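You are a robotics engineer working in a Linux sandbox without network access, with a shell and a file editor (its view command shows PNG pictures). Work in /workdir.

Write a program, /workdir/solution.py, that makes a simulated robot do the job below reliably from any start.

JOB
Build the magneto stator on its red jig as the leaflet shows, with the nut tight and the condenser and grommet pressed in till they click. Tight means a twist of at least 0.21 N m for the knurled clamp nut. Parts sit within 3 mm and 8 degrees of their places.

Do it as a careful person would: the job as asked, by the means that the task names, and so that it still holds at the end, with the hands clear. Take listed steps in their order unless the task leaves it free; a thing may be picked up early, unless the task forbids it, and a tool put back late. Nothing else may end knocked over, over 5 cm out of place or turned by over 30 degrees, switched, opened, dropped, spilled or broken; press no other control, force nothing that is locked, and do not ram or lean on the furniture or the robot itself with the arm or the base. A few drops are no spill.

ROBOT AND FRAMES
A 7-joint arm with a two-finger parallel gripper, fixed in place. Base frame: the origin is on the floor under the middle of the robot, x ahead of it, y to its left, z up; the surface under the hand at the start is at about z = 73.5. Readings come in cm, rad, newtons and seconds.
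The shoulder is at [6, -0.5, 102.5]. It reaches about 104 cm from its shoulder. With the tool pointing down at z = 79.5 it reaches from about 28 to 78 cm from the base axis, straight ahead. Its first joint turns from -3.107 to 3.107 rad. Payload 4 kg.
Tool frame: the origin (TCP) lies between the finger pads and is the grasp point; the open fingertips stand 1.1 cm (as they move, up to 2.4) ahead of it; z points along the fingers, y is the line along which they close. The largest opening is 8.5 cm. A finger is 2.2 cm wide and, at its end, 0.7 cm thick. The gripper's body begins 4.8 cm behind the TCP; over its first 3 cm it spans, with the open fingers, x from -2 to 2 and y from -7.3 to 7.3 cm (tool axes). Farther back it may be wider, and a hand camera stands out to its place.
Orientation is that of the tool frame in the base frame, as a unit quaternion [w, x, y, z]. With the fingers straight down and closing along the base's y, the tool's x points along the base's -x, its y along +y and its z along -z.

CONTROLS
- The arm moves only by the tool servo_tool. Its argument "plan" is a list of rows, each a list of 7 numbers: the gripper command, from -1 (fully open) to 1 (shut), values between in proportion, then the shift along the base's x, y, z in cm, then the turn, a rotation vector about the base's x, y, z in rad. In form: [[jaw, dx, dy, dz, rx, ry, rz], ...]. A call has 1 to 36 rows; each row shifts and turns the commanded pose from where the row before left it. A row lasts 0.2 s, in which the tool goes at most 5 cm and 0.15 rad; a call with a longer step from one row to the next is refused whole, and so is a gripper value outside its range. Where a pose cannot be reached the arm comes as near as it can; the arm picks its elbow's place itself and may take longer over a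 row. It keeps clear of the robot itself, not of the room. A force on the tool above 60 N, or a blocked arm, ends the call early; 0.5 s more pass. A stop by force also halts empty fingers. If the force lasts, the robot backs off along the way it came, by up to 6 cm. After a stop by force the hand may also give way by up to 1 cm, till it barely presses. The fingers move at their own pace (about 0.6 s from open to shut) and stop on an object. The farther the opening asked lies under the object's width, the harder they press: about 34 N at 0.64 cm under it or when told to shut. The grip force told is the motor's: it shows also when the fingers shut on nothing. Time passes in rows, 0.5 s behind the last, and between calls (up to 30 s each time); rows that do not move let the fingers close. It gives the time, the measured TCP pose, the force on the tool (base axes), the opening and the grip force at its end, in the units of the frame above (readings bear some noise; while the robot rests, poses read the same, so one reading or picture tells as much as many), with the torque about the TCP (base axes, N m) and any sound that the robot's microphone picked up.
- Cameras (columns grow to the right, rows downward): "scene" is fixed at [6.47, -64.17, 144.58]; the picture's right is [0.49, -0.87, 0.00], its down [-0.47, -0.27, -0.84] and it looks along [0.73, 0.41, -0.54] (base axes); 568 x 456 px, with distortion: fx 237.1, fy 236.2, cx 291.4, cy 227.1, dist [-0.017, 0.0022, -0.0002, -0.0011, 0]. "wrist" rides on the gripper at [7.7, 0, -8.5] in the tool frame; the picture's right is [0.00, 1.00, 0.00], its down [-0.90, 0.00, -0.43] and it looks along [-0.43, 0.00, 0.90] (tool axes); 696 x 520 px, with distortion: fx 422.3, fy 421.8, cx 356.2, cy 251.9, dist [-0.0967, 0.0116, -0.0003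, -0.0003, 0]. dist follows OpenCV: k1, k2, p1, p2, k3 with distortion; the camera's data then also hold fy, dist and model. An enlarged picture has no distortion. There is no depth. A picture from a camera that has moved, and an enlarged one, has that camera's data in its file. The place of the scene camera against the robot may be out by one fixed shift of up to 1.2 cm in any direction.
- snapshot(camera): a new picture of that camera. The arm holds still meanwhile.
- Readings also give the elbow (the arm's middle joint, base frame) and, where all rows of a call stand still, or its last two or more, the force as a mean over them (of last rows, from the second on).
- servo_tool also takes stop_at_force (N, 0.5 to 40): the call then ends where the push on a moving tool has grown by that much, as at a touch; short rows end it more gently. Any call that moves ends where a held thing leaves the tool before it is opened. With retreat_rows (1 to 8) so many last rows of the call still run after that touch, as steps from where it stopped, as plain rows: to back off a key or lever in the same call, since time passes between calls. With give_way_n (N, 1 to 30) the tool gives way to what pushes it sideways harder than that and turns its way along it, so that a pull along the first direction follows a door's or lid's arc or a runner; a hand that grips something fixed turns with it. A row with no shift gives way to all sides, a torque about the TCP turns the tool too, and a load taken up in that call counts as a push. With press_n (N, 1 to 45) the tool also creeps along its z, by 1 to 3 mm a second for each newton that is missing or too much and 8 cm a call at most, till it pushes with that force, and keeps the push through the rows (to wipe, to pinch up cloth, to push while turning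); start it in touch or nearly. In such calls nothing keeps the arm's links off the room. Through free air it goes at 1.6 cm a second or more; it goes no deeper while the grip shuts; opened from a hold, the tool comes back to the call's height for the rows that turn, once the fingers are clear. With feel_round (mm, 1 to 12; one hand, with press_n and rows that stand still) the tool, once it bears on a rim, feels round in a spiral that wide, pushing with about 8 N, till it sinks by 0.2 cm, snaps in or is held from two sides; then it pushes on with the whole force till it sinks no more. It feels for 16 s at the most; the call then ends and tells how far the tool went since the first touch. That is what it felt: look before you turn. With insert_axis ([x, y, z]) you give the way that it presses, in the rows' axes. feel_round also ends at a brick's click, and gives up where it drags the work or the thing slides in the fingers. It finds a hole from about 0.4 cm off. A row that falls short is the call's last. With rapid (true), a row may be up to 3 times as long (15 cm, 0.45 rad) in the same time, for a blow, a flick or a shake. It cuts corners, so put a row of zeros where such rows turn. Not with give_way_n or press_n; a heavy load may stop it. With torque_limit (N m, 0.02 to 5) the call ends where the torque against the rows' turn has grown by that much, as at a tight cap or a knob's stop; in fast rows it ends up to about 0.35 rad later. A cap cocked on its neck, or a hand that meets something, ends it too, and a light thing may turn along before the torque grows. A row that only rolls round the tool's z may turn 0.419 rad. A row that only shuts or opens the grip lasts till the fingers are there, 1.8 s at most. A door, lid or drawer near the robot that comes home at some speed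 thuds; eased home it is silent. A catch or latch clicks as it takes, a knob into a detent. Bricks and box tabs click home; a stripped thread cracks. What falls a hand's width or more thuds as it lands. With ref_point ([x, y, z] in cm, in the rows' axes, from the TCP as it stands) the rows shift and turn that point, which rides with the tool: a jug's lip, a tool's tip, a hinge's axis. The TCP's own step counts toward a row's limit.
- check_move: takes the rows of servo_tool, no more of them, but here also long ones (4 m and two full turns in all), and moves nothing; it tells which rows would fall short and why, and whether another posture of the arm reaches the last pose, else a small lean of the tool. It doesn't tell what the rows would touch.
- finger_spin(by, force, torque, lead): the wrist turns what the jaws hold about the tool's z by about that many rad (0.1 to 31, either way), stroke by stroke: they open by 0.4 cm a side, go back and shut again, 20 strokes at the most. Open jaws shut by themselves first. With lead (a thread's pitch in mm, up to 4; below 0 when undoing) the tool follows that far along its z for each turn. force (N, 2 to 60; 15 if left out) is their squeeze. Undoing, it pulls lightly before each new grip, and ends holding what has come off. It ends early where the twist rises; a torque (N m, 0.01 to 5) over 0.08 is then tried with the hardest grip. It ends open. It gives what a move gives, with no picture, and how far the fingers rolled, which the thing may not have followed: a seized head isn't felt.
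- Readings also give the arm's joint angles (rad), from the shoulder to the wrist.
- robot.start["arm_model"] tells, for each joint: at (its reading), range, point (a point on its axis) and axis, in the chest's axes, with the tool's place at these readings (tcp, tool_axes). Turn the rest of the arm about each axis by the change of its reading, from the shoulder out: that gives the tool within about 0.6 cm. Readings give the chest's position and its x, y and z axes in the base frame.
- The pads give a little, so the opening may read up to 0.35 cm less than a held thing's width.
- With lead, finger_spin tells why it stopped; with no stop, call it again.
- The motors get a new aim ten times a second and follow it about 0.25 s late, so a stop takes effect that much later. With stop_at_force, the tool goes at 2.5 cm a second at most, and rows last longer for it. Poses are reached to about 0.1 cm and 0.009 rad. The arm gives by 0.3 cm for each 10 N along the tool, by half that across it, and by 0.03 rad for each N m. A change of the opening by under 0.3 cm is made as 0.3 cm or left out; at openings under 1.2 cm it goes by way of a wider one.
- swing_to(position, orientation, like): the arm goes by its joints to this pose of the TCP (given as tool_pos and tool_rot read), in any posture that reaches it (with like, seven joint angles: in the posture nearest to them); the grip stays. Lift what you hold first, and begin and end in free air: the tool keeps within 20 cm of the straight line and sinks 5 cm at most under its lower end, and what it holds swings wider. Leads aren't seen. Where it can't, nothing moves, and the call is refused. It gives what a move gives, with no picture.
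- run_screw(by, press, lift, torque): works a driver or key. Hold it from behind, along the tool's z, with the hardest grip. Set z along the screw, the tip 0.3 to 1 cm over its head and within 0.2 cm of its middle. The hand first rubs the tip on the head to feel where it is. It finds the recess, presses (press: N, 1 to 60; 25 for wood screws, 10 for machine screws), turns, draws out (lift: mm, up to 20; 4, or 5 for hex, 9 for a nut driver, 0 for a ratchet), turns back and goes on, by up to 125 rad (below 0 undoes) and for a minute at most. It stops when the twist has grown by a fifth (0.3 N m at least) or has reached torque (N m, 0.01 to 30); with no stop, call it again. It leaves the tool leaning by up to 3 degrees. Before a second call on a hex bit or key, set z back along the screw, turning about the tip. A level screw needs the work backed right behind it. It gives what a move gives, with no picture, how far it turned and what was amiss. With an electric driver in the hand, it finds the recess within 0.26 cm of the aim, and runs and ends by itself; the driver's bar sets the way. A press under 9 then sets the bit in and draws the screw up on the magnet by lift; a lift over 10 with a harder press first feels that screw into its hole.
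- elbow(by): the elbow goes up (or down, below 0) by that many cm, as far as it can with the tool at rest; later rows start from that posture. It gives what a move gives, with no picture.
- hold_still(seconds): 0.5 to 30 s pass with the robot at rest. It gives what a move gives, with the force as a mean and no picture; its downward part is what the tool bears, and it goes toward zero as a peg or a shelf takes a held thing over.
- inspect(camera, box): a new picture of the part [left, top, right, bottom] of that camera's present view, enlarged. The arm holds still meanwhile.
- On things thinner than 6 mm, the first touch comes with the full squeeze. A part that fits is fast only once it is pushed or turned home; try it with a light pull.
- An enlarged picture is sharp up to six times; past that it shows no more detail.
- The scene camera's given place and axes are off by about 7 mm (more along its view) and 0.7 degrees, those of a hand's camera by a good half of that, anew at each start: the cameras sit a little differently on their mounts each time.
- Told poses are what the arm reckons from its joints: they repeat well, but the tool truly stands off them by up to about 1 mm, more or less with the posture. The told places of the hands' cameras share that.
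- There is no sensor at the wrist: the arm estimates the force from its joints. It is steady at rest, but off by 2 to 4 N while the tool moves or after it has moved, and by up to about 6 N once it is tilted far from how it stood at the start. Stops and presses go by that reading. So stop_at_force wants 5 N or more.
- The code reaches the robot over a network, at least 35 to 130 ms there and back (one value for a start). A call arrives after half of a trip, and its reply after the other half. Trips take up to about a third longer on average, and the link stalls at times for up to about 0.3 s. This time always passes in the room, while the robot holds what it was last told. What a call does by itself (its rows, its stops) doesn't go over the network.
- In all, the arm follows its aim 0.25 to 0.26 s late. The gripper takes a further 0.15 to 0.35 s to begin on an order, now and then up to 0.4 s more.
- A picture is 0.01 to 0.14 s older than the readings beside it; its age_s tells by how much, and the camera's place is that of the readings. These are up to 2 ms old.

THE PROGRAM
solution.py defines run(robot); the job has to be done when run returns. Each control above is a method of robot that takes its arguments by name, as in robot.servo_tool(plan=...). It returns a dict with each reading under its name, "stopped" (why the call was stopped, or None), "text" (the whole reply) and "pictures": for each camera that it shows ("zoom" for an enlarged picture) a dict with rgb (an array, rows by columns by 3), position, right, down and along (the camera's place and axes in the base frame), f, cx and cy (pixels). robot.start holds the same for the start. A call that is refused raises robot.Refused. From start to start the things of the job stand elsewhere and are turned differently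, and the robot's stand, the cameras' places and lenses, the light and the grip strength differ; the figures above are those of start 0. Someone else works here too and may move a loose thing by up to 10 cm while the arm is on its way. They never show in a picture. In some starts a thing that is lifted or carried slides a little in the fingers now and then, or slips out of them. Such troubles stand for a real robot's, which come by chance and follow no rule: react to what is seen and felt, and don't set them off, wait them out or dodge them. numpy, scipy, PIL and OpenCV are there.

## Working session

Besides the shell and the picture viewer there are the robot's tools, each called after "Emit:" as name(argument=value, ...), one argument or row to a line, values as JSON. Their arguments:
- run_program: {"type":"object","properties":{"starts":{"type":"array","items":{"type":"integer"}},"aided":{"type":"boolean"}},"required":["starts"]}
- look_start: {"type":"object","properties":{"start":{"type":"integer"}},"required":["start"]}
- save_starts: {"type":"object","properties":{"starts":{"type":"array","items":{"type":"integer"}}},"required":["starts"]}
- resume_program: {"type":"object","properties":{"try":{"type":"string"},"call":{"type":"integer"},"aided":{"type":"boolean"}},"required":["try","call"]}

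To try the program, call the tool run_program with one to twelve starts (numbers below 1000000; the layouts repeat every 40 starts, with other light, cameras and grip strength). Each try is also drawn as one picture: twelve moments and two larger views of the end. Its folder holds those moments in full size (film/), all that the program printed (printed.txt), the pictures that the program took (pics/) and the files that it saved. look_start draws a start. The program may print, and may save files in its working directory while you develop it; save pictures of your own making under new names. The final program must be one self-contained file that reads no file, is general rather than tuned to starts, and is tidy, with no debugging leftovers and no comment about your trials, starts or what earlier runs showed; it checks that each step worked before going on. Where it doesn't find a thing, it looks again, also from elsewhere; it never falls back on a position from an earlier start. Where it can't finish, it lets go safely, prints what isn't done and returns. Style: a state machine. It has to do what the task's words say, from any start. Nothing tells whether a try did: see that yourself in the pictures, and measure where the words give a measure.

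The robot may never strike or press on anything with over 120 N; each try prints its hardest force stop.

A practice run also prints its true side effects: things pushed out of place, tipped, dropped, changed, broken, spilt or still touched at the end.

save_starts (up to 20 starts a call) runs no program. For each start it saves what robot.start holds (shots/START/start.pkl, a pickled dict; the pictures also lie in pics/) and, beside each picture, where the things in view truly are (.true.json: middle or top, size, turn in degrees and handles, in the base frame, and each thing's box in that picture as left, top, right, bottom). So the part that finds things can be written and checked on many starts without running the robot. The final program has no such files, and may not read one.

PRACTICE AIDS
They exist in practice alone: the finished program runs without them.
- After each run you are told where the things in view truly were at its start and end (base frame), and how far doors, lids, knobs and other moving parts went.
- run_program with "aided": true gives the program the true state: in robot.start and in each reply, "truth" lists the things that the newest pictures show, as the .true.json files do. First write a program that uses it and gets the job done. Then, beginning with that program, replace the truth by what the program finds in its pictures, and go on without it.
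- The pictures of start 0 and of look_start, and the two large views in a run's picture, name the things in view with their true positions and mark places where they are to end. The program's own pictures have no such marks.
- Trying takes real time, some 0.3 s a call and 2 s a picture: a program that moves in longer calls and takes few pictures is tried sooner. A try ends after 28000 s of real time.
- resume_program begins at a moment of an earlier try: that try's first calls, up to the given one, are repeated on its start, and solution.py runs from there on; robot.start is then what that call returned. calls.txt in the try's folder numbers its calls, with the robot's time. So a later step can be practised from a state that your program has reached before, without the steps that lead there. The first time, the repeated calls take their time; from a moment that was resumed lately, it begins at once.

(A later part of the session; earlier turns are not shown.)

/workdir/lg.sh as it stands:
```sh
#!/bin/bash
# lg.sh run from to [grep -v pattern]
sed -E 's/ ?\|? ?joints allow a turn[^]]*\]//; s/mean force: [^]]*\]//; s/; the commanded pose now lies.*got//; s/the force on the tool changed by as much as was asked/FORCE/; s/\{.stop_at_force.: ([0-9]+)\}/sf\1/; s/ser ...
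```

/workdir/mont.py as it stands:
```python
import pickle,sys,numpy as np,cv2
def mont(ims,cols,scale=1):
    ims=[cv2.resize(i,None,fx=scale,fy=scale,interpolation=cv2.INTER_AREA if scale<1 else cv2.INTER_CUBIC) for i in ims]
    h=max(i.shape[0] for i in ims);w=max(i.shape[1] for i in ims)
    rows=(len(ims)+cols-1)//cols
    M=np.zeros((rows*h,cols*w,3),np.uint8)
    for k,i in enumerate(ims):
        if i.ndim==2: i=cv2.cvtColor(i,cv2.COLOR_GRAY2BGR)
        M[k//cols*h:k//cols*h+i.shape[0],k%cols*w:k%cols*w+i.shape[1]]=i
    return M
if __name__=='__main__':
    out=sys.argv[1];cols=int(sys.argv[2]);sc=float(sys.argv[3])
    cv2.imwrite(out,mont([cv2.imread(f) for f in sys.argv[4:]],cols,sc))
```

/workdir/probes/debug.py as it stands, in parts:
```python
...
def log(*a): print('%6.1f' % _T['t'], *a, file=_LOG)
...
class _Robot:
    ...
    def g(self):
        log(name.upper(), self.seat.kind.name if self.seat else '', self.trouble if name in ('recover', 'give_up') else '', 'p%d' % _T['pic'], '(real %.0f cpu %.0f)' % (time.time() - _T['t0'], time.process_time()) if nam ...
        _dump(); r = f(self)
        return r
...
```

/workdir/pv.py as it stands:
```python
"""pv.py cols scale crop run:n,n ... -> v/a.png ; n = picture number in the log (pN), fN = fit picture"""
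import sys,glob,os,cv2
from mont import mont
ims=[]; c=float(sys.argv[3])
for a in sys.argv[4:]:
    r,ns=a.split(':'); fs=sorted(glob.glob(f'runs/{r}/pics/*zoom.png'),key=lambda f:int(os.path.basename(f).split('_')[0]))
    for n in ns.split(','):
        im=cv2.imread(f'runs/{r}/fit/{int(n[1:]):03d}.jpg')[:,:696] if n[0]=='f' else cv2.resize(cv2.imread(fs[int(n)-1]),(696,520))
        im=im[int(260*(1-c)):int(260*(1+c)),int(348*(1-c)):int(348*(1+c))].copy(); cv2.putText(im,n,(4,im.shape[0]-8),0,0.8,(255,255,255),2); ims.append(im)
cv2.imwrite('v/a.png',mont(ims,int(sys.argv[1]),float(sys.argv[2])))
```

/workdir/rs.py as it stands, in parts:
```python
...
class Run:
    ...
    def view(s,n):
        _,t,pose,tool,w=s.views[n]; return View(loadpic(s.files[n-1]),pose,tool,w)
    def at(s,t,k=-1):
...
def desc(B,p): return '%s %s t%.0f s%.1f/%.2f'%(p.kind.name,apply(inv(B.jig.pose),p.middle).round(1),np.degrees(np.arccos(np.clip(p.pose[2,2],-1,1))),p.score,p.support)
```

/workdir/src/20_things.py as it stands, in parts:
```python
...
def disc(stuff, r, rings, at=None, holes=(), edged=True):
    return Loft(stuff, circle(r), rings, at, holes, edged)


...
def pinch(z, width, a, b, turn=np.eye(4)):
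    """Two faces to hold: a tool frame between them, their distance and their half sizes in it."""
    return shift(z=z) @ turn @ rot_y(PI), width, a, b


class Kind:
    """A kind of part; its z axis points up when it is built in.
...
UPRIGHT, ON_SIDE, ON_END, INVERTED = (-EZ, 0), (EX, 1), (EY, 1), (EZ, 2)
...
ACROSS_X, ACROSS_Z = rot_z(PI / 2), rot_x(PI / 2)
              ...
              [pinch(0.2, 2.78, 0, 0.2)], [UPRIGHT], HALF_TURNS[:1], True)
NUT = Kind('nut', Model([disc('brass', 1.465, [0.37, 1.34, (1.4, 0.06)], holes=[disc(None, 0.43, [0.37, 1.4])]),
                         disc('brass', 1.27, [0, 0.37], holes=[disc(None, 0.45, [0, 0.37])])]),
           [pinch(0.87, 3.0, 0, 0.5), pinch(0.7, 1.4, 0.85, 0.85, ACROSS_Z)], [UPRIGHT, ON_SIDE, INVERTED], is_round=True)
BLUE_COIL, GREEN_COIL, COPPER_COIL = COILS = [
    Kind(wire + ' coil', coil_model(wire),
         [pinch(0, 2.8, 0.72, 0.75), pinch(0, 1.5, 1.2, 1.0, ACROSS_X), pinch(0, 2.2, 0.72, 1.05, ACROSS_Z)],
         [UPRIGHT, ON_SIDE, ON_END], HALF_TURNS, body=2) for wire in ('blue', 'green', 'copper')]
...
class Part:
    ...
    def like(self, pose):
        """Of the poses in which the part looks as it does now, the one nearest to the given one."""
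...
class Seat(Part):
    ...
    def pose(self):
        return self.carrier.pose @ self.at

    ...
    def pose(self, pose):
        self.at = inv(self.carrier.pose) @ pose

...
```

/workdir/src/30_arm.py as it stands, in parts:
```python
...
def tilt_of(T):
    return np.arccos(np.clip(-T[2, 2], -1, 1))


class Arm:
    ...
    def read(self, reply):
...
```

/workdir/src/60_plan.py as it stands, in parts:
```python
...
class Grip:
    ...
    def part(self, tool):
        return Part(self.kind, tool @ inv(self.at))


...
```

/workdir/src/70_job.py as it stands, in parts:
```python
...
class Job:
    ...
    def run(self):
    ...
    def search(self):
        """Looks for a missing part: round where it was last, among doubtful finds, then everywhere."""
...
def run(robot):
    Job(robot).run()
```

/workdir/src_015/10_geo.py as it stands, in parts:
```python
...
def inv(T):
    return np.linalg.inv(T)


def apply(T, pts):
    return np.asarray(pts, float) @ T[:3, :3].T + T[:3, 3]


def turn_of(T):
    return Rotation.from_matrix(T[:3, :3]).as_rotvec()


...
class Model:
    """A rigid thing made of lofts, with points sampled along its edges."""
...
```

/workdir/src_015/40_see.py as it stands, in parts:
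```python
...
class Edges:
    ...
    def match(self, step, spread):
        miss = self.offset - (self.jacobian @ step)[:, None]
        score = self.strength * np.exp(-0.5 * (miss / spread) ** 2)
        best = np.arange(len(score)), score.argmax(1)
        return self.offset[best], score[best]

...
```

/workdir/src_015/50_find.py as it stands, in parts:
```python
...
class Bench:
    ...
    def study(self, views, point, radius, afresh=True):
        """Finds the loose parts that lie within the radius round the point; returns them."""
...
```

View /workdir/v/a.png

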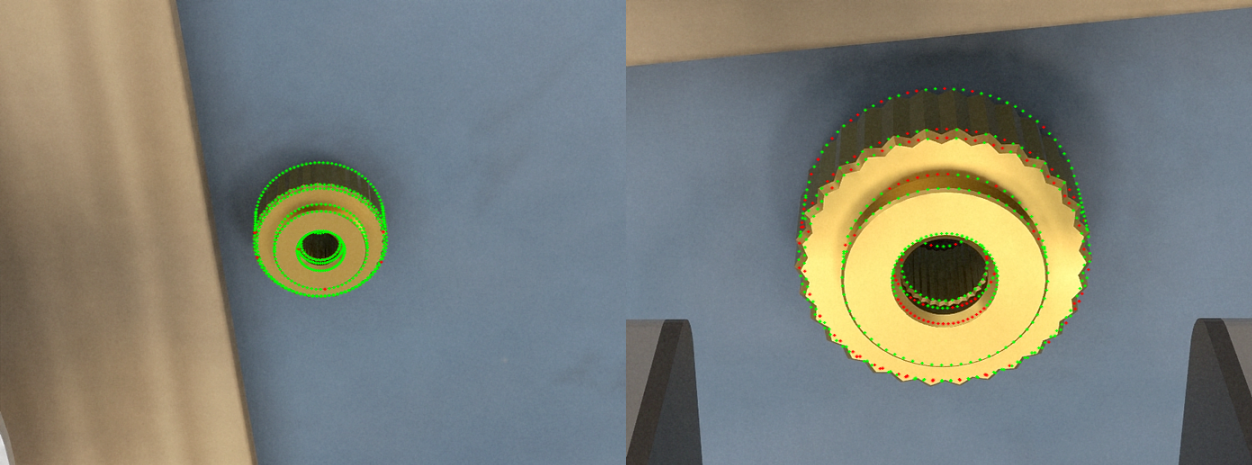

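```bash
cd /workdir && python3 - <<'E'
import re
s=open('src/20_things.py').read()
a=s.index("NUT = Kind("); b=s.index("BLUE_COIL, GREEN_COIL")
s=s[:a]+"""NUT = Kind('nut', Model([disc('brass', 1.465, [(0.3, 0.06), 0.37, 1.34, (1.4, 0.06)],
                              holes=[disc(None, 0.43, [0.3, 1.4])]),
                         disc('brass', 1.01, [0, 0.3], holes=[disc(None, 0.52, [0, 0.3])])]),
           [pinch(0.87, 3.0, 0, 0.5), pinch(0.7, 1.4, 0.75, 0.75, ACROSS_Z)],
           [UPRIGHT, ON_SIDE, INVERTED], is_round=True)
"""+s[b:]
open('src/20_things.py','w').write(s)
E
cat > q2.py <<'E'
"""q2.py kind run... : replay the locate steps for that kind"""
from rs import *
import re
for r in sys.argv[2:]:
    R=Run(r); L=open(f'runs/{r}/log.txt').read().split('\n'); cnt=0
    for i,l in enumerate(L):
        m=re.match(r'\s*([\d.]+) LOCATE (.*?)\s+p(\d+)',l)
        if m and m.group(2).startswith(sys.argv[1]):
            t,n=float(m.group(1)),int(m.group(3)); old=next(x for x in L[i:] if 'study' in x)
            B,arm,S=R.at(t); p=S['part']; rad=p.kind.model.radius+3
            f=B.study([R.view(n+1),R.view(n+2)],p.middle,rad-1)
            print(r,t,'p%d'%(n+1),'; '.join(desc(B,x) for x in f),' <<',old.split('study')[1][:110]); cnt+=1
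            if cnt>3: break
E
python3 q2.py nut 015_start{6,7,8,9,10,12,14,2}
```

```text
015_start6 200.2 p42 nut [-12.5   7.9  -2.9] t37 s31.9/0.98  <<  nut [-12.5   7.9  -2.9] t37 s29/0.92
015_start6 218.8 p46 nut [-12.4   7.9  -2.9] t39 s30.3/0.98  <<  nut [-12.4   7.9  -2.9] t39 s27/0.91
015_start6 250.9 p50 nut [-19.9  28.1  -3.6] t0 s38.8/0.97  <<  nut [-19.9  28.1  -3.6] t0 s39/0.97
015_start7 190.8 p42 nut [ 7.3 11.5 -2.5] t0 s40.1/0.94  <<  nut [ 7.3 11.5 -2.5] t0 s41/0.94
015_start7 199.9 p45   <<  
015_start7 206.9 p48 nut [ 7.9 20.5 -2.5] t0 s40.8/0.94  <<  nut [ 7.9 20.5 -2.5] t0 s42/0.94
015_start8 182.9 p42 nut [-12.6   0.8  -3. ] t34 s37.3/0.97  <<  nut [-12.6   0.8  -3. ] t34 s36/0.94
015_start8 203.8 p46 nut [-13.9  -2.1  -3.5] t180 s38.0/0.95  <<  nut [-13.9  -2.1  -3.8] t1 s32/0.93
015_start9 185.3 p42 nut [-13.7   3.6  -3.5] t0 s38.5/0.98  <<  nut [-13.7   3.6  -3.5] t0 s39/0.98
015_start10 184.4 p42 nut [ 7.6  9.6 -2.5] t0 s40.9/0.93  <<  nut [ 7.6  9.6 -2.5] t0 s42/0.94
015_start12 194.4 p42 nut [ 0.8 11.  -2.4] t0 s40.9/0.97  <<  nut [ 0.8 11.  -2.4] t0 s41/0.97
015_start14 177.5 p42 nut [ 3.7 10.2 -2.5] t0 s40.6/0.94  <<  nut [ 3.7 10.2 -2.5] t0 s41/0.94
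015_start2 193.8 p42 nut [ 8.5 -4.8 -2.4] t0 s38.3/0.94  <<  nut [ 8.5 -4.7 -2.4] t0 s39/0.94
```

```bash
cd /workdir && ./lg.sh 015_start6 195 262 | cut -c1-200; echo; ./lg.sh 015_start8 182 201 | cut -c1-200; python3 pv.py 3 0.6 1 015_start6:43,44,48,49 015_start8:43,44
```

```text
 195.5 #109 3 [-0.16 0.08 10.85] F [ 1. -0. 0.] w 3.37 e132 q7 -0.7
 195.5 CHECK washer p39 
 197.2 #110 5 [ 4.08 -2.32 15.35] F [0. 2. 3.] w 8.51 e130 q7 -0.8
 200.2 #112 11 [ 4.1 2.72 15.41] F [ 1. -2. -0.] w 8.51 e129 q7 0.1
 200.2 fit26 refit_carrier sup 0.96 seen 198 shift [ 0.08 -0.07 0.11] turn [-0.1 -0. 0.1]
 200.2 fit27 seated sup 0.91 seen 23 shift [-0.07 0.07 -0. ] turn [-1.2 -0. 0.1]
 200.2 NEXT_SEAT washer p41 (real 279 cpu 27)
 200.2 CHOOSE nut p41 
 200.2 LOCATE nut p41 
 202.7 #114 8 [-8.51 11.64 9.58] F [ 0. -0. 2.] w 8.51 e133 q7 -0.0
 205.4 #116 10 [-7.44 6.37 9.6 ] F [2. 0. 1.] w 8.51 e135 q7 -0.8
 205.4 study nut [-12.5 7.9 -2.9] t37 s29/0.92
 205.4 PICK nut p43 
 205.4 plan w3.00 tilt2 camhi u0.60 d0.50 play0.55
 208.4 #118 7 [-13.22 7.89 2.28] F [ 0. -1. 1.] w 4.16 e134 q7 -0.7
 208.4 fit28 pick sup 0.70 seen 21 shift [0.01 0.01 0.01] turn [-0. 0.2 0. ]
 209.4 #120 1 [-13.22 7.91 1.37] F [-1. 1. 2.] w 4.16 e134 q7 -0.7
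 211.9 #121 9 sf7 [-13.22 7.93 -0.88] F [2. 1. 1.] w 4.16 e133 q7 -0.7
 213.6 #122 1 [-13.22 7.93 -0.88] F [ 2. -0. 1.] w 3.0 e133 q7 -0.7 
 215.0 #123 4 [-13.19 7.88 2.11] F [ 3. -1. 0.] w 0.0 e134 q7 -0.7 | stopped in row 4: the held thing left the tool; the commanded pose is now the measured one
 215.0 RECOVER nut the part has left the fingers p44 
 216.3 #124 3 [-13.23 7.86 6.17] F [0. 1. 2.] w 0.0 e136 q7 -0.6
 216.3 CHOOSE nut p44 
 216.3 SEARCH nut p44 
 218.8 #125 9 [-0.45 10.38 20.6 ] F [1. 0. 2.] w 8.51 e132 q7 -0.3
 218.8 study nut [-12.3 8. -2.9] t39 s26/0.98; peg [-8. 6.6 -2. ] t0 s10/0.96; peg [-16.2 1.1 -3.1] t0 s12/0.99
 218.8 CHOOSE nut p45 
 218.8 LOCATE nut p45 
 221.9 #127 7 [-7.16 9.1 9.69] F [ 4. -1. 2.] w 8.51 e134 q7 -0.4
 224.9 #129 11 [-8.74 4.07 9.84] F [0. 0. 1.] w 8.51 e136 q7 -1.2
 224.9 study nut [-12.4 7.9 -2.9] t39 s27/0.91
 224.9 PICK nut p47 
 224.9 plan w3.00 tilt1 camhi u-0.60 d0.50 play0.55
 233.6 #131 35 [-13.11 8.12 2.39] F [ 2. -0. 2.] w 4.16 e127 q7 2.0
 233.6 fit29 pick sup 0.74 seen 26 shift [ 0.07 -0.01 -0. ] turn [-0.1 0. 0.6]
 234.6 #133 1 [-13.08 8.06 1.38] F [ 1. -0. 2.] w 4.16 e126 q7 2.0
 237.1 #134 9 sf7 [-13.05 8.02 -0.79] F [ 0. -1. 2.] w 4.16 e125 q7 2.0
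 238.8 #135 1 [-13.05 8.03 -0.77] F [0. 0. 2.] w 3.0 e125 q7 2.0 
 240.2 #136 4 [-13. 7.97 2.26] F [ 1. -1. 1.] w 3.0 e126 q7 2.0
 240.2 CARRY nut p48 
 240.2 SET_DOWN nut p48 
 244.9 #137 18 [-19.97 27.38 0.46] F [-2. -1. 2.] w 3.0 e123 q7 0.9
 244.9 fit30 refit_grip sup 0.81 seen 24 shift [ 0.1 -0.01 -0.03] turn [-0.1 -1.3 0.4]
 244.9 fit31 refit_grip sup 0.83 seen 24 shift [ 0.06 -0.01 0.02] turn [-0.7 -0.7 0.7]
 246.0 #139 1 [-20.01 27.28 -0.86] F [-1. -1. -0.] w 3.0 e122 q7 0.9
 248.7 #140 15 sf5 [-19.95 27.25 -1.37] F [ 0. -2. 1.] w 3.0 e121 q7 0.9 | stopped in row 10: FORCE
 248.7 LEAVE nut p49 
 249.7 #141 1 [-19.95 27.25 -1.37] F [ 1. -2. 0.] w 3.89 e121 q7 0.9 
 250.9 #142 3 [-19.97 27.24 2.64] F [-0. -0. -0.] w 3.89 e124 q7 0.9
 250.9 LOCATE nut p49 
 255.2 #143 18 [-24.46 21.73 8.63] F [ 3. -0. 2.] w 8.51 e131 q7 1.7
 257.4 #145 7 [-24.87 30.32 9.18] F [ 2. -1. 2.] w 8.51 e130 q7 1.3
 257.4 study nut [-19.9 28.1 -3.6] t0 s39/0.97
 257.4 PICK nut p51 
 257.4 plan w3.00 tilt0 camhi u0.00 d0.60 play0.55
 260.0 #147 6 [-19.92 28.12 1.65] F [ 1. -0. 2.] w 4.09 e126 q7 1.3
 260.0 fit32 pick sup 0.70 seen 26 shift [ 0.01 -0.05 0. ] turn [ 0. -0. 1.3]
 261.0 #149 1 [-19.88 28.03 0.6 ] F [1. 1. 2.] w 4.09 e125 q7 1.3

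 182.9 #111 11 [ 0.86 5.07 15.91] F [-0. -2. 1.] w 8.53 e130 q7 1.0
 182.9 fit26 refit_carrier sup 0.85 seen 199 shift [-0.08 0.06 0.04] turn [ 0.2 0.2 -0. ]
 182.9 fit27 seated sup 0.99 seen 20 shift [-0.09 0.05 -0.01] turn [-0.5 -0.1 0.3]
 182.9 NEXT_SEAT washer p41 (real 261 cpu 27)
 182.9 CHOOSE nut p41 
 182.9 LOCATE nut p41 
 184.8 #113 6 [-6.08 5.76 9.61] F [0. 1. 1.] w 8.53 e132 q7 0.9
 186.9 #115 7 [-14.9 5.81 10.4 ] F [ 1. -0. 1.] w 8.53 e136 q7 1.2
 186.9 study nut [-12.6 0.8 -3. ] t34 s36/0.94
 186.9 PICK nut p43 
 186.9 plan w3.00 tilt1 camlo u0.60 d0.50 play0.55
 192.1 #117 20 [-13.26 0.89 2.2 ] F [ 0. 0. -0.] w 4.16 e135 q7 -0.4
 192.1 fit28 pick sup 0.74 seen 21 shift [-0.06 0.03 0.01] turn [0. 0.1 0.2]
 193.0 #119 1 [-13.34 0.89 1.24] F [-1. -0. 0.] w 4.16 e135 q7 -0.4
 195.3 #120 9 sf7 [-13.36 0.91 -1. ] F [-2. 2. 1.] w 4.16 e134 q7 -0.5
 196.7 #121 1 [-13.38 0.91 -0.93] F [-2. 2. 0.] w 2.92 e134 q7 -0.5 
 198.1 #122 4 [-13.32 0.89 2.12] F [-1. 1. -1.] w 2.92 e135 q7 -0.4
 198.1 CARRY nut p44 
 198.1 SET_DOWN nut p44 
 199.8 #123 18 [-12.12 3.36 4.14] F [-1. -0. 1.] w 0.0 e135 q7 -0.3 | stopped in row 4: the held thing left the tool; the commanded pose is now the measured one
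 199.8 RECOVER nut the part has left the fingers p44 
 201.0 #124 3 [-12.11 3.34 8.14] F [-1. 1. 1.] w 0.0 e137 q7 -0.3
 201.0 CHOOSE nut p44 
 201.0 SEARCH nut p44 
```

View /workdir/v/a.png

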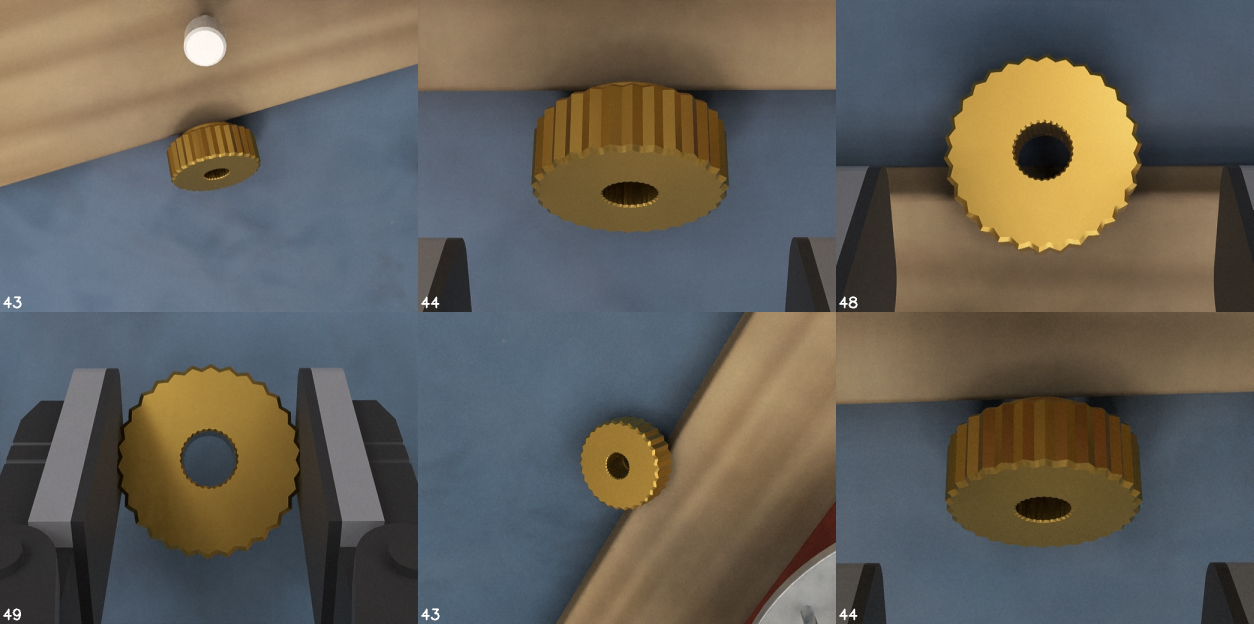

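```bash
cd /workdir && for s in 2 6 7 9 10 12 14; do echo "== $s"; ./lg.sh 015_start$s | awk '/TIGHTEN/{f=1} f{print} /NEXT_SEAT/{if(f)exit}' | grep -E "finger|refit_carrier|seated" | sed -E "s/\{'by.*1.25\}//" | cut -c1-230; done; ls runs/015_start6; cat runs/015_start6/*.txt | grep -i -m5 "board" | cut -c1-400
```

```text
== 2
 283.8 #131 finger 0  [-0.05 -0.03 6.92] F [2. 1. 1.] w 4.48 e130 q7 -2.8 | fingers rolled: 17.977 | strokes: 6
 357.3 #133 finger 0  [-0.03 -0.03 6.39] F [ 0. -0. -1.] w 4.44 e130 q7 -2.9 | fingers rolled: 15.882 | strokes: 6
 396.8 #135 finger 0  [-0.01 -0.03 6.51] F [ 1. -1. -1.] w 4.44 e133 q7 -0.5 | fingers rolled: 4.049 | strokes: 4 | stopped: the twist at the wrist rose to the torque asked for
 410.7 #137 finger 0  [-0.01 -0.04 6.52] F [ 0. -0. -1.] w 4.48 e133 q7 -0.9 | fingers rolled: 0.367 | strokes: 2 | stopped: the twist at the wrist rose to the torque asked for
 416.8 fit35 refit_carrier sup 0.92 seen 164 shift [-0.04 0.08 -0.02] turn [-0. -0. -0.1]
 416.8 fit36 seated sup 0.95 seen 48 shift [-0.01 0.02 0. ] turn [ 0.1 -0.3 -0. ]
== 6
 344.1 #160 finger 0  [-0.08 0.06 6.88] F [1. 0. 1.] w 4.49 e128 q7 -2.9 | fingers rolled: 17.628 | strokes: 6
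 417.4 #162 finger 0  [-0.04 0.07 6.24] F [ 2. -1. -0.] w 4.46 e128 q7 -2.9 | fingers rolled: 15.708 | strokes: 6
 457.5 #164 finger 0  [-0.07 0.05 6.61] F [ 1. -1. 1.] w 4.49 e131 q7 -0.8 | fingers rolled: 4.468 | strokes: 4 | stopped: the twist at the wrist rose to the torque asked for
 471.4 #166 finger 0  [-0.08 0.09 6.47] F [ 4. -1. 1.] w 4.52 e130 q7 -1.2 | fingers rolled: 0.367 | strokes: 2 | stopped: the twist at the wrist rose to the torque asked for
 477.5 fit39 refit_carrier sup 0.93 seen 162 shift [-0.03 0.02 0.05] turn [-0.1 -0. -0.3]
 477.5 fit40 seated sup 0.94 seen 50 shift [-0. -0. 0.] turn [ 0.2 -0.5 0. ]
== 7
 299.6 #143 finger 0  [ 0.01 -0.02 6.91] F [0. 0. 1.] w 4.49 e131 q7 -2.3 | fingers rolled: 17.977 | strokes: 6
 360.3 #145 finger 0  [ 0.02 -0.02 6.45] F [ 1. -1. 0.] w 4.49 e130 q7 -3.0 | fingers rolled: 13.265 | strokes: 5
 405.3 #148 finger 0  [-0.05 -0.04 6.16] F [ 2. -1. -0.] w 4.52 e134 q7 -0.2 | fingers rolled: 6.772 | strokes: 4 | stopped: the twist at the wrist rose to the torque asked for
 436.1 #150 finger 0  [ 0.02 -0.01 6.49] F [1. 0. 0.] w 4.49 e134 q7 -0.6 | fingers rolled: 3.543 | strokes: 4 | stopped: the twist at the wrist rose to the torque asked for
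 442.3 fit36 refit_carrier sup 0.92 seen 183 shift [-0.04 0.01 -0. ] turn [-0.1 -0.1 -0.1]
 442.3 fit37 seated sup 0.93 seen 50 shift [ 0.03 -0.03 0.02] turn [-0.1 -0.6 -0.1]
== 9
 274.6 #130 finger 0  [-0.01 -0.03 7.11] F [ 1. -0. 1.] w 4.47 e131 q7 -2.9 | fingers rolled: 15.882 | strokes: 6
 351.2 #133 finger 0  [-0.07 -0.1 6.45] F [ 2. -1. 0.] w 4.47 e132 q7 -2.2 | fingers rolled: 17.977 | strokes: 6
 381.0 #135 finger 0  [-0.01 -0.02 6.43] F [ 1. -1. -1.] w 4.47 e132 q7 -2.2 | fingers rolled: 3.595 | strokes: 3 | stopped: the twist at the wrist rose to the torque asked for
 413.4 #137 finger 0  [ 0.04 -0.11 6.5 ] F [ 0. -1. 0.] w 4.47 e134 q7 -0.6 | fingers rolled: 1.117 | strokes: 4 | stopped: the twist at the wrist rose to the torque asked for
 419.6 fit35 refit_carrier sup 0.95 seen 174 shift [0.07 0.05 0.03] turn [-0. 0. -0.]
 419.6 fit36 seated sup 0.94 seen 49 shift [0. 0. 0.01] turn [-0.1 -0.4 0.4]
== 10
 272.5 #131 finger 0  [-0.05 0.02 6.85] F [ 1. -1. 1.] w 4.44 e129 q7 -2.5 | fingers rolled: 17.977 | strokes: 6
 345.3 #133 finger 0  [-0.05 -0.01 6.29] F [ 0. -1. -1.] w 4.44 e128 q7 -2.9 | fingers rolled: 16.232 | strokes: 6
 382.1 #135 finger 0  [-0.07 -0. 6.42] F [ 0. -0. -0.] w 4.44 e131 q7 -0.8 | fingers rolled: 3.368 | strokes: 4 | stopped: the twist at the wrist rose to the torque asked for
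 394.3 #137 finger 0  [ 0.03 -0.07 6.56] F [ 1. -0. 1.] w 4.44 e131 q7 -0.8 | fingers rolled: 0.017 | strokes: 2 | stopped: the twist at the wrist rose to the torque asked for
 400.1 fit35 refit_carrier sup 0.96 seen 178 shift [-0.06 -0.01 -0.06] turn [-0.1 -0.2 -0.1]
 400.1 fit36 seated sup 0.95 seen 49 shift [ 0. 0.03 -0. ] turn [-0.3 -0.7 -0.3]
== 12
 281.2 #131 finger 0  [-0.01 0.01 6.89] F [ 0. -1. 2.] w 4.48 e129 q7 -3.0 | fingers rolled: 14.835 | strokes: 6
 358.8 #134 finger 0  [0.02 0.04 6.14] F [-2. -2. 1.] w 4.45 e131 q7 -2.3 | fingers rolled: 17.977 | strokes: 6
 399.5 #136 finger 0  [-0.04 0.04 6.36] F [-1. -1. 3.] w 4.48 e134 q7 -0.7 | fingers rolled: 5.149 | strokes: 4 | stopped: the twist at the wrist rose to the torque asked for
 428.4 #138 finger 0  [ 0.02 -0. 6.51] F [-1. 1. 2.] w 4.51 e134 q7 -0.4 | fingers rolled: 2.618 | strokes: 4 | stopped: the twist at the wrist rose to the torque asked for
 434.5 fit35 refit_carrier sup 0.89 seen 163 shift [-0.01 -0.06 -0.02] turn [ 0.1 -0.1 0.1]
 434.5 fit36 seated sup 0.93 seen 50 shift [0.04 0. 0. ] turn [0.3 0.1 0.6]
== 14
 266.8 #130 finger 0  [-0.08 0.03 6.69] F [-0. -0. 0.] w 4.48 e128 q7 -3.0 | fingers rolled: 17.802 | strokes: 6
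 339.5 #132 finger 0  [-0.03 -0.03 6.29] F [ 0. -0. 0.] w 4.48 e129 q7 -2.8 | fingers rolled: 15.533 | strokes: 6
 403.4 #134 finger 0  [-0.02 -0.04 6.38] F [-0. 0. 0.] w 4.45 e131 q7 -0.9 | fingers rolled: 5.428 | strokes: 7 | stopped: the twist at the wrist rose to the torque asked for
 420.8 #136 finger 0  [0.04 0.03 6.48] F [-0. -0. -0.] w 4.45 e129 q7 -2.2 | fingers rolled: 1.588 | strokes: 3 | stopped: the twist at the wrist rose to the torque asked for
 426.6 fit35 refit_carrier sup 0.88 seen 177 shift [ 0.01 0.09 -0.01] turn [-0.1 0.2 -0.2]
 426.6 fit36 seated sup 0.96 seen 50 shift [ 0.02 -0.02 0.03] turn [0. 0.5 0.7]
calls.txt
film
film.png
fit
log.txt
pics
printed.txt
solution.py
state.pkl
```

```bash
cd /workdir && cat > q3.py <<'E'
from rs import *
for r in sys.argv[1:]:
    R=Run(r); J0=R.states[0]['jig']; last=None; print(r)
    for S in R.states:
        B,arm,s=R.at(S['t'])
        row=[]
        for P in (B.jig,B.seats[0],B.seats[1]):
            d=inv(J0)@P.pose; row+=[d[0,3],d[1,3],np.degrees(np.arctan2(d[1,0],d[0,0]))]
        row=np.array(row)
        if last is None or (abs(row-last)/np.tile([0.12,0.12,0.7],3)).max()>1:
            print('  %.0f %s'%(S['t'],s['seat'].kind.name if s['seat'] else ''),row.round(2)); last=row
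E
python3 q3.py 015_start6 015_start12 015_start14 015_start9
```

```text
015_start6
  37  [ 0.  0.  0.  0.  0.  0. -0.  0.  0.]
  121 core [ 0.13 -0.12  0.25  0.06 -0.05 -0.31  0.13 -0.12  0.25]
  188 washer [ 0.13 -0.12  0.25  0.06 -0.05 -0.31 -0.04  0.02 -0.16]
  273 nut [ 0.13 -0.12  0.25  0.06 -0.05 -0.31  0.1  -0.06  0.1 ]
  541 blue coil [ 0.13 -0.12  0.25  0.06 -0.05 -0.31 -0.12 -0.24  1.66]
  744 copper coil [ 0.13 -0.12  0.25  0.06 -0.05 -0.31 -0.13 -0.37  2.84]
  1321 terminal block [ 0.13 -0.12  0.25 -0.04 -0.33 -1.26 -0.21 -0.34  2.93]
  1361 terminal block [ 0.13 -0.12  0.25 -0.18 -0.24 -0.34 -0.21 -0.34  2.93]
015_start12
  30  [ 0.  0. -0.  0.  0. -0.  0.  0. -0.]
  114 core [ 0.01 -0.02  0.97  0.01  0.01 -0.03  0.01 -0.02  0.97]
  590 copper coil [ 0.01 -0.02  0.97  0.01  0.01 -0.03 -0.15 -0.16  0.81]
  660 copper coil [ 0.01 -0.02  0.97  0.01  0.01 -0.03 -0.17 -0.31  1.68]
  1183 pickup [ 0.01 -0.02  0.97 -0.11 -0.26 -1.54 -0.16 -0.28  1.62]
  1269 pickup [ 0.01 -0.02  0.97 -0.22 -0.25  0.4  -0.16 -0.28  1.62]
015_start14
  22  [ 0.  0.  0.  0.  0.  0.  0. -0.  0.]
  101 core [ 0.03  0.01 -1.2   0.03 -0.01  0.21  0.03  0.01 -1.2 ]
  508 green coil [ 0.03  0.01 -1.2   0.03 -0.01  0.21 -0.25 -0.16 -0.15]
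  1314 terminal block [ 0.03  0.01 -1.2  -0.27 -0.17  1.96 -0.25 -0.22 -0.02]
  1325 pickup [ 0.03  0.01 -1.2  -0.14 -0.2   2.05 -0.25 -0.22 -0.02]
  1348 pickup [ 0.03  0.01 -1.2  -0.32 -0.23  1.83 -0.25 -0.22 -0.02]
  1383 grommet [ 0.03  0.01 -1.2  -0.17 -0.31  1.12 -0.25 -0.22 -0.02]
  1452 condenser [ 0.03  0.01 -1.2  -0.24 -0.18  1.83 -0.25 -0.22 -0.02]
015_start9
  22  [ 0.  0. -0.  0.  0. -0. -0.  0. -0.]
  151 washer [ 0.03 -0.05 -0.51 -0.   -0.01 -0.17 -0.02  0.   -0.74]
  543 copper coil [ 0.03 -0.05 -0.51 -0.   -0.01 -0.17  0.01  0.21 -0.24]
  660 copper coil [ 0.03 -0.05 -0.51 -0.   -0.01 -0.17  0.03  0.05  0.62]
  1066 terminal block [ 0.03 -0.05 -0.51 -0.1   0.06  1.38  0.02  0.07  0.71]
```

```bash
cd /workdir && ./lg.sh 015_start6 490 545 | cut -c1-220 | grep -v refit_grip; echo; ./lg.sh 015_start6 712 746 | cut -c1-220| grep -v refit_grip; ./ev.sh 015_start{2,6,7,9,10,12,14} | cut -c1-900
```

```text
 490.5 #179 9 sf7 [-11.55 -22.68 -0.37] F [1. 1. 2.] w 3.93 e133 q7 0.3
 491.7 #180 1 [-11.53 -22.67 -0.36] F [1. 1. 2.] w 2.81 e133 q7 0.3 
 493.1 #181 4 [-11.58 -22.66 2.61] F [ 2. -0. -0.] w 2.81 e135 q7 0.3
 493.1 CARRY blue coil p59 
 497.4 #182 18 [-0.02 6.51 6.18] F [ 1. -1. 2.] w 2.81 e129 q7 1.1
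 497.4 ALIGN blue coil p59 
 497.4 fit44 refit_carrier sup 0.78 seen 14 shift [ 0.03 0.04 -0. ] turn [-0. -0. 0.2]
 498.4 #184 1 [-0.03 6.65 6.05] F [ 2. -1. 2.] w 2.81 e129 q7 1.0
 500.6 #185 8 sf7 [-0.07 6.6 3.5 ] F [ 2. -3. 2.] w 2.81 e128 q7 1.0
 500.6 fit47 refit_carrier sup 0.92 seen 19 shift [ 0.03 -0.06 -0. ] turn [ 0. -0. -0.1]
 501.7 #187 1 sf7 [0.02 6.52 3.52] F [2. 0. 1.] w 2.81 e128 q7 1.0
 501.7 INSERT blue coil p61 
 504.9 #188 20 sf7 [0.01 5.96 3.49] F [2. 0. 0.] w 2.81 e128 q7 1.1 | stopped in row 13: FORCE
 523.5 #189 2 {'press_n': 10, 'feel_round': 3, 'insert_axis': array([-0., -1., 0.])} [-0.27 3.62 3.43] F [1. 7. 1.] w 2.81 e128 q7 1.1 | the tool went since the first touch: [-0.26, -0.19, -0.03]
 524.9 #190 4 [-0.29 3.91 3.37] F [-2. -3. 2.] w 2.81 e128 q7 1.1
 526.1 #191 1 [-0.21 3.95 3.35] F [1. 0. 2.] w 3.4 e128 q7 1.1 
 527.4 #192 3 [-0.14 6.28 3.28] F [ 2. -2. 2.] w 3.4 e128 q7 1.1
 527.4 PUSH_COIL blue coil p61 
 528.6 #193 3 [0.16 7.57 6.59] F [ 2. -1. 1.] w 2.01 e128 q7 1.0
 530.5 #194 6 sf7 [0.11 7.65 4.03] F [1. 1. 0.] w 2.01 e127 q7 1.0
 534.5 #195 21 sf7 [0.01 6.39 4.16] F [ 2. -0. 0.] w 2.01 e128 q7 1.1 | stopped in row 17: FORCE
 535.3 #196 1 [0.09 6.93 4.15] F [ 2. -2. 2.] w 2.01 e128 q7 1.0
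 536.5 #197 3 [0.05 6.95 9.12] F [ 2. 0. -1.] w 2.01 e130 q7 1.1
 536.5 CHECK blue coil p61 
 538.0 #198 4 [-0.27 8.36 13.74] F [2. 0. 3.] w 8.51 e131 q7 1.1
 541.0 #200 11 [ 4.16 6.27 13.82] F [0. 1. 1.] w 8.51 e128 q7 0.2
 541.0 fit48 refit_carrier sup 0.89 seen 118 shift [-0.25 -0.18 -0.02] turn [0. 0. 1.6]
 541.0 fit49 seated sup 0.26 seen 37 shift [-0.01 0.35 0.01] turn [-0.8 -0.1 0.2]
 541.0 fit50 seated sup 0.95 seen 34 shift [ 0.05 0.24 -0.08] turn [-0.1 0. -0.1]
 541.0 PUSH_COIL blue coil p63 
 544.3 #202 12 [-0.41 7.42 6.55] F [ 2. -0. 2.] w 1.88 e129 q7 1.1

 724.7 #301 2 {'press_n': 10, 'feel_round': 3, 'insert_axis': array([ 0.88, -0.48, 0. ])} [-3.71 1.44 3.74] F [-5. 4. 3.] w 2.81 e127 q7 2.0 | the tool went since the first touch: [-0.12, -0.31, -0.07]
 726.4 #302 5 [-4.43 1.8 3.79] F [ 7. 2. -1.] w 2.81 e128 q7 1.9
 728.0 #303 1 [-4.41 1.78 3.8 ] F [4. 0. 1.] w 3.4 e128 q7 1.9 
 729.2 #304 3 [-6.67 2.81 3.81] F [ 3. -2. 0.] w 3.4 e129 q7 1.9
 729.2 PUSH_COIL copper coil p88 
 730.6 #305 3 [-6.97 3.43 6.69] F [ 4. -1. 1.] w 2.01 e131 q7 1.9
 732.7 #306 7 sf7 [-6.96 3.39 4.11] F [ 3. -2. 2.] w 2.01 e129 q7 1.8
 737.4 #307 21 sf7 [-4.89 2.31 4.07] F [ 1. -1. 2.] w 2.01 e128 q7 1.9 | stopped in row 21: FORCE
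 738.2 #308 1 [-5.33 2.51 4.05] F [ 3. -0. 2.] w 2.01 e129 q7 1.9
 739.4 #309 3 [-5.33 2.51 9.15] F [ 2. -0. 1.] w 2.01 e131 q7 1.9
 739.4 CHECK copper coil p88 
 741.1 #310 5 [-7.65 3.81 13.82] F [ 3. -1. 1.] w 8.51 e134 q7 1.9
 744.0 #312 10 [-3.5 6.55 13.85] F [2. 0. 0.] w 8.51 e133 q7 1.0
 744.0 fit81 refit_carrier sup 0.86 seen 94 shift [-0.02 -0.14 -0.02] turn [-0. 0. 1.3]
 744.0 fit82 seated sup 0.93 seen 34 shift [-0.05 0.03 -0.06] turn [-0. -0. -1.2]
 744.0 NEXT_SEAT copper coil p90 (real 1260 cpu 43)
 744.0 CHOOSE copper coil p90 
 744.0 LOCATE copper coil p90 
015_start2 | 462 green  clpyDvlpyDvlpyaiuk | 560 copper clpyai~uk | 614 copper clpyai~uk | 763 peg clpyaivlpyaik | 858 peg clpyayaivlpyaik | 1099 gromme clpyDvlpyDvlpyaikP<snap>k | 1217 conden clpyDvlpyai~<snap>k
015_start6 | 200 nut clp[REC left the fingers]cSclpyDvlpyaitk | 478 blue c clpyai~ukuk | 601 copper clpyDvlpyaiuk | 673 copper clpyai~uk | 744 copper clpyDvlpyaiuk | 818 copper clpyai~uk | 892 peg clpyaivlpyaivlpyai~k | 1062 peg clpyai~k | 1105 peg clplcSclpyDvlpyaivlpyayaivlpyaik | 1292 termin clpyai~kcScSVcSVcSVcSVcSV[GIV searching the bench]
015_start7 | 191 nut clplcSclpyaitk | 530 copper clpyai~uk | 626 copper clpyDvlpyaiuk | 991 pickup clpyDvlpyaik | 1091 conden clpyDvlpyDvlpyaikPkPkPkPkP[GIV pressing it in]
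015_start9 | 468 green  clpyai~u[REC did not arrive]kuk | 593 copper clpyai~ukuk | 817 peg clpyayaivlpyaik | 1003 peg clpyayaik | 1155 conden clpyDvlpyDvlpyai<snap>k
015_start10 | 400 blue c clpyai~uk | 536 copper clpyDvlpyDvlpyai~uk | 694 copper clpyDvlpyaiuk | 773 peg clpyai~k | 946 peg clpyaivlpyai~kcSclpyDvlpyaivlpyaik | 1127 termin clpyDvlpyaik | 1187 pickup clpyDvlpyaik | 1293 conden clpyDvlpyDvlpyai<snap>k
015_start12 | 528 copper clpyai~uk | 590 copper clpyai~uk | 660 copper clpyai~uk | 802 peg clcSclpyDvlpyaivlpyaik | 911 peg clpyaivlpyaik | 1081 termin clpyDvlpyDvlpyai~k | 1183 pickup clpyDvlpyDvlpyaik | 1324 conden clpyDvlpyai~<snap>k
015_start14 | 427 blue c clpyai~uk | 530 copper clpyDvlpyaiuk | 600 copper clpyai~uk | 748 blue c kuk | 785 peg clpyDvlpyai~vlpyaivlpyaik | 958 peg clpyaivlpyaik | 1089 peg clpyDvllpyDvllpyDvlpyaivlpyaik | 1261 termin clpyDvlpyaik | 1397 conden clcSclcSclcSclpyai<snap>k
```

```bash
cd /workdir && cat > q4.py <<'E'
from rs import *
import re
def vec(s): return np.array([float(x) for x in s.split()])
for r in sys.argv[1:]:
    R=Run(r); L=open(f'runs/{r}/log.txt').read().split('\n')
    for i,l in enumerate(L):
        m=re.match(r'\s*([\d.]+) INSERT (.*?coil)\s+p(\d+)',l)
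        if m:
            t=float(m.group(1)); B,arm,S=R.at(t); seat=S['seat']; g=S['grip']
            F=inv(seat.pose)@B.jig.pose
            held=g.part(arm.pose); off=held.middle-arm.pose[:3,3]
            out=[apply(inv(seat.pose),held.middle)]
            for x in L[i+1:i+3]:
                mm=re.search(r'\[([^\]]*)\] F \[([^\]]*)\] w',x)
                if 'stop_at_force' in x or 'feel' in x: out.append(apply(inv(seat.pose),apply(B.jig.pose,vec(mm.group(1)))+off))
            ang=np.degrees(turn_of(inv(seat.pose)@held.like(seat.pose)))
            print(r[4:],'%4.0f'%t,'w%.1f t%2.0f'%(g.width,np.degrees(tilt_of(arm.pose))),'ang',ang.round(1),*[o.round(2) for o in out],'FEEL' if len(out)>2 else '')
E
python3 q4.py 015_start{2,6,7,9,10,12,14}
```

```text
start2  440 w2.8 t 1 ang [ 0.1  0.  -0.4] [ 3.13  0.06 -0.01] [1.24 0.02 0.  ] 
start2  538 w2.8 t 0 ang [-0.   0.  -0.3] [ 3.15  0.03 -0.  ] [ 1.25  0.02 -0.01] 
start2  585 w2.8 t 2 ang [-0.  -0.4  0.1] [ 3.16 -0.09 -0.04] [ 2.61 -0.11  0.03] [ 0.4  -0.08 -0.07] FEEL
start2  639 w2.8 t 1 ang [-0.3 -0.   0.3] [ 3.13 -0.04 -0.01] [ 2.95 -0.03 -0.  ] [ 0.43  0.01 -0.22] FEEL
start2  687 w2.8 t 1 ang [-0.   0.1 -0.1] [3.13 0.01 0.03] [ 1.39  0.01 -0.02] 
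start2  733 w2.8 t 1 ang [0.  0.2 0.2] [ 3.24 -0.01 -0.04] [ 1.19 -0.   -0.08] 
start6  502 w2.8 t 1 ang [-0.  -0.2 -0.1] [ 3.11 -0.01  0.03] [ 2.54 -0.    0.  ] [ 0.2   0.27 -0.06] FEEL
start6  578 w2.8 t 2 ang [-0.1  0.4 -0.2] [ 3.11  0.02 -0.03] [ 1.22  0.08 -0.01] 
start6  651 w2.8 t 1 ang [-0.1  0.2  0.2] [ 3.11 -0.03  0.01] [1.37 0.   0.  ] 
start6  703 w2.8 t 1 ang [ 0.1 -0.1 -0.2] [ 3.07 -0.05 -0.04] [ 2.5  -0.04 -0.06] [-0.13  0.3  -0.15] FEEL
start6  796 w2.8 t 2 ang [0.  0.2 0.4] [ 3.12 -0.02 -0.04] [ 1.4   0.06 -0.07] 
start6  845 w2.8 t 1 ang [ 0.1 -0.2  0.2] [3.18 0.05 0.07] [ 2.78 -0.02  0.12] [-0.16  0.05 -0.15] FEEL
start7  466 w2.8 t 1 ang [ 0.1 -0.  -0. ] [ 3.12 -0.02 -0.  ] [ 1.23 -0.04  0.05] 
start7  509 w2.8 t 1 ang [-0.2 -0.2 -0.1] [ 3.23 -0.    0.02] [ 1.3  -0.01 -0.04] 
start7  553 w2.8 t 1 ang [-0.1 -0.1  0.1] [ 3.17  0.06 -0.05] [ 2.56  0.07 -0.13] [ 0.04 -0.01 -0.24] FEEL
start7  605 w2.8 t 1 ang [-0.2  0.2  0.1] [3.15 0.02 0.02] [ 1.37  0.06 -0.04] 
start7  676 w2.8 t 2 ang [-0.2  0.1  0.4] [ 3.16 -0.03 -0.02] [ 1.2   0.03 -0.04] 
start7  721 w2.8 t 0 ang [0.1 0.1 0. ] [ 3.21 -0.05 -0.01] [ 1.35 -0.02 -0.03] 
start9  446 w2.8 t 1 ang [-0.   0.1 -0. ] [ 3.1  -0.05  0.04] [ 1.22 -0.06 -0.04] 
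start9  492 w2.8 t 2 ang [-0.   0.2 -0.1] [ 3.17  0.01 -0.03] [ 2.58 -0.02 -0.03] [ 0.18  0.2  -0.08] FEEL
start9  570 w2.8 t 1 ang [-0.1  0.1 -0.1] [ 3.18 -0.02  0.07] [ 1.21 -0.05  0.07] 
start9  620 w2.8 t 1 ang [-0.  -0.1 -0.1] [ 3.12 -0.06 -0.04] [ 2.63 -0.01 -0.04] [ 0.27  0.31 -0.1 ] FEEL
start9  703 w2.8 t 2 ang [ 0.2  0.3 -0.1] [3.17 0.03 0.  ] [ 1.34 -0.01 -0.01] 
start9  751 w2.8 t 1 ang [ 0.1 -0.  -0.1] [ 3.12 -0.01  0.04] [ 1.4   0.04 -0.06] 
start10  424 w2.8 t 1 ang [-0.1 -0.1  0.3] [ 3.12 -0.03 -0.04] [ 2.69 -0.05 -0.01] [0.5  0.03 0.06] FEEL
start10  472 w2.8 t 0 ang [-0.2  0.1  0.1] [ 3.11  0.   -0.06] [ 1.2   0.02 -0.05] 
start10  515 w2.8 t 1 ang [0.1 0.2 0.4] [ 3.16 -0.03  0.04] [ 1.38 -0.04 -0.03] 
start10  614 w2.8 t 1 ang [0.2 0.3 0.1] [ 3.21  0.08 -0.05] [ 2.49 -0.01 -0.04] [ 0.23  0.27 -0.07] FEEL
start10  672 w2.8 t 2 ang [0.2 0.3 0.1] [ 3.13 -0.    0.05] [ 1.41 -0.01 -0.03] 
start10  744 w2.8 t 1 ang [0.  0.1 0.1] [3.1  0.03 0.02] [1.2  0.01 0.01] 
start12  458 w2.8 t 1 ang [ 0.1 -0.  -0. ] [ 3.19 -0.04 -0.03] [1.27 0.03 0.01] 
start12  504 w2.8 t 1 ang [ 0.1 -0.1 -0. ] [ 3.2  -0.01 -0.03] [1.26 0.03 0.02] 
start12  548 w2.8 t 0 ang [ 0.1 -0.2  0. ] [3.17 0.04 0.01] [ 2.59 -0.04 -0.03] [ 0.17 -0.12 -0.11] FEEL
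start12  619 w2.8 t 1 ang [ 0.3 -0.2  0.3] [ 3.21 -0.01 -0.  ] [ 2.5   0.05 -0.1 ] [-0.14  0.21 -0.18] FEEL
start12  686 w2.8 t 0 ang [-0.1  0.4 -0.2] [ 3.14  0.   -0.05] [ 2.63  0.03 -0.05] [-0.02  0.04  0.07] FEEL
start12  739 w2.8 t 2 ang [ 0.  -0.2  0.1] [3.18 0.01 0.01] [ 1.27  0.02 -0.05] 
start14  450 w2.8 t 1 ang [-0.3 -0.1  0.1] [ 3.14 -0.02 -0.02] [ 2.64 -0.06  0.01] [ 0.09  0.3  -0.04] FEEL
start14  508 w2.8 t 1 ang [-0.   0.2  0.1] [ 3.12  0.05 -0.04] [ 1.29 -0.03 -0.  ] 
start14  578 w2.8 t 1 ang [ 0.1 -0.3 -0. ] [3.18 0.02 0.04] [ 1.38 -0.04 -0.01] 
start14  621 w2.8 t 2 ang [-0.1 -0.2  0.1] [ 3.13 -0.03  0.01] [ 2.73  0.06 -0.1 ] [ 0.45  0.07 -0.17] FEEL
start14  673 w2.8 t 3 ang [-0.1  0.4 -0.2] [ 3.13  0.06 -0.01] [ 1.37  0.   -0.01] 
start14  718 w2.8 t 0 ang [-0.  -0.1 -0.2] [ 3.14 -0.02  0.06] [ 1.47  0.06 -0.03] 
```

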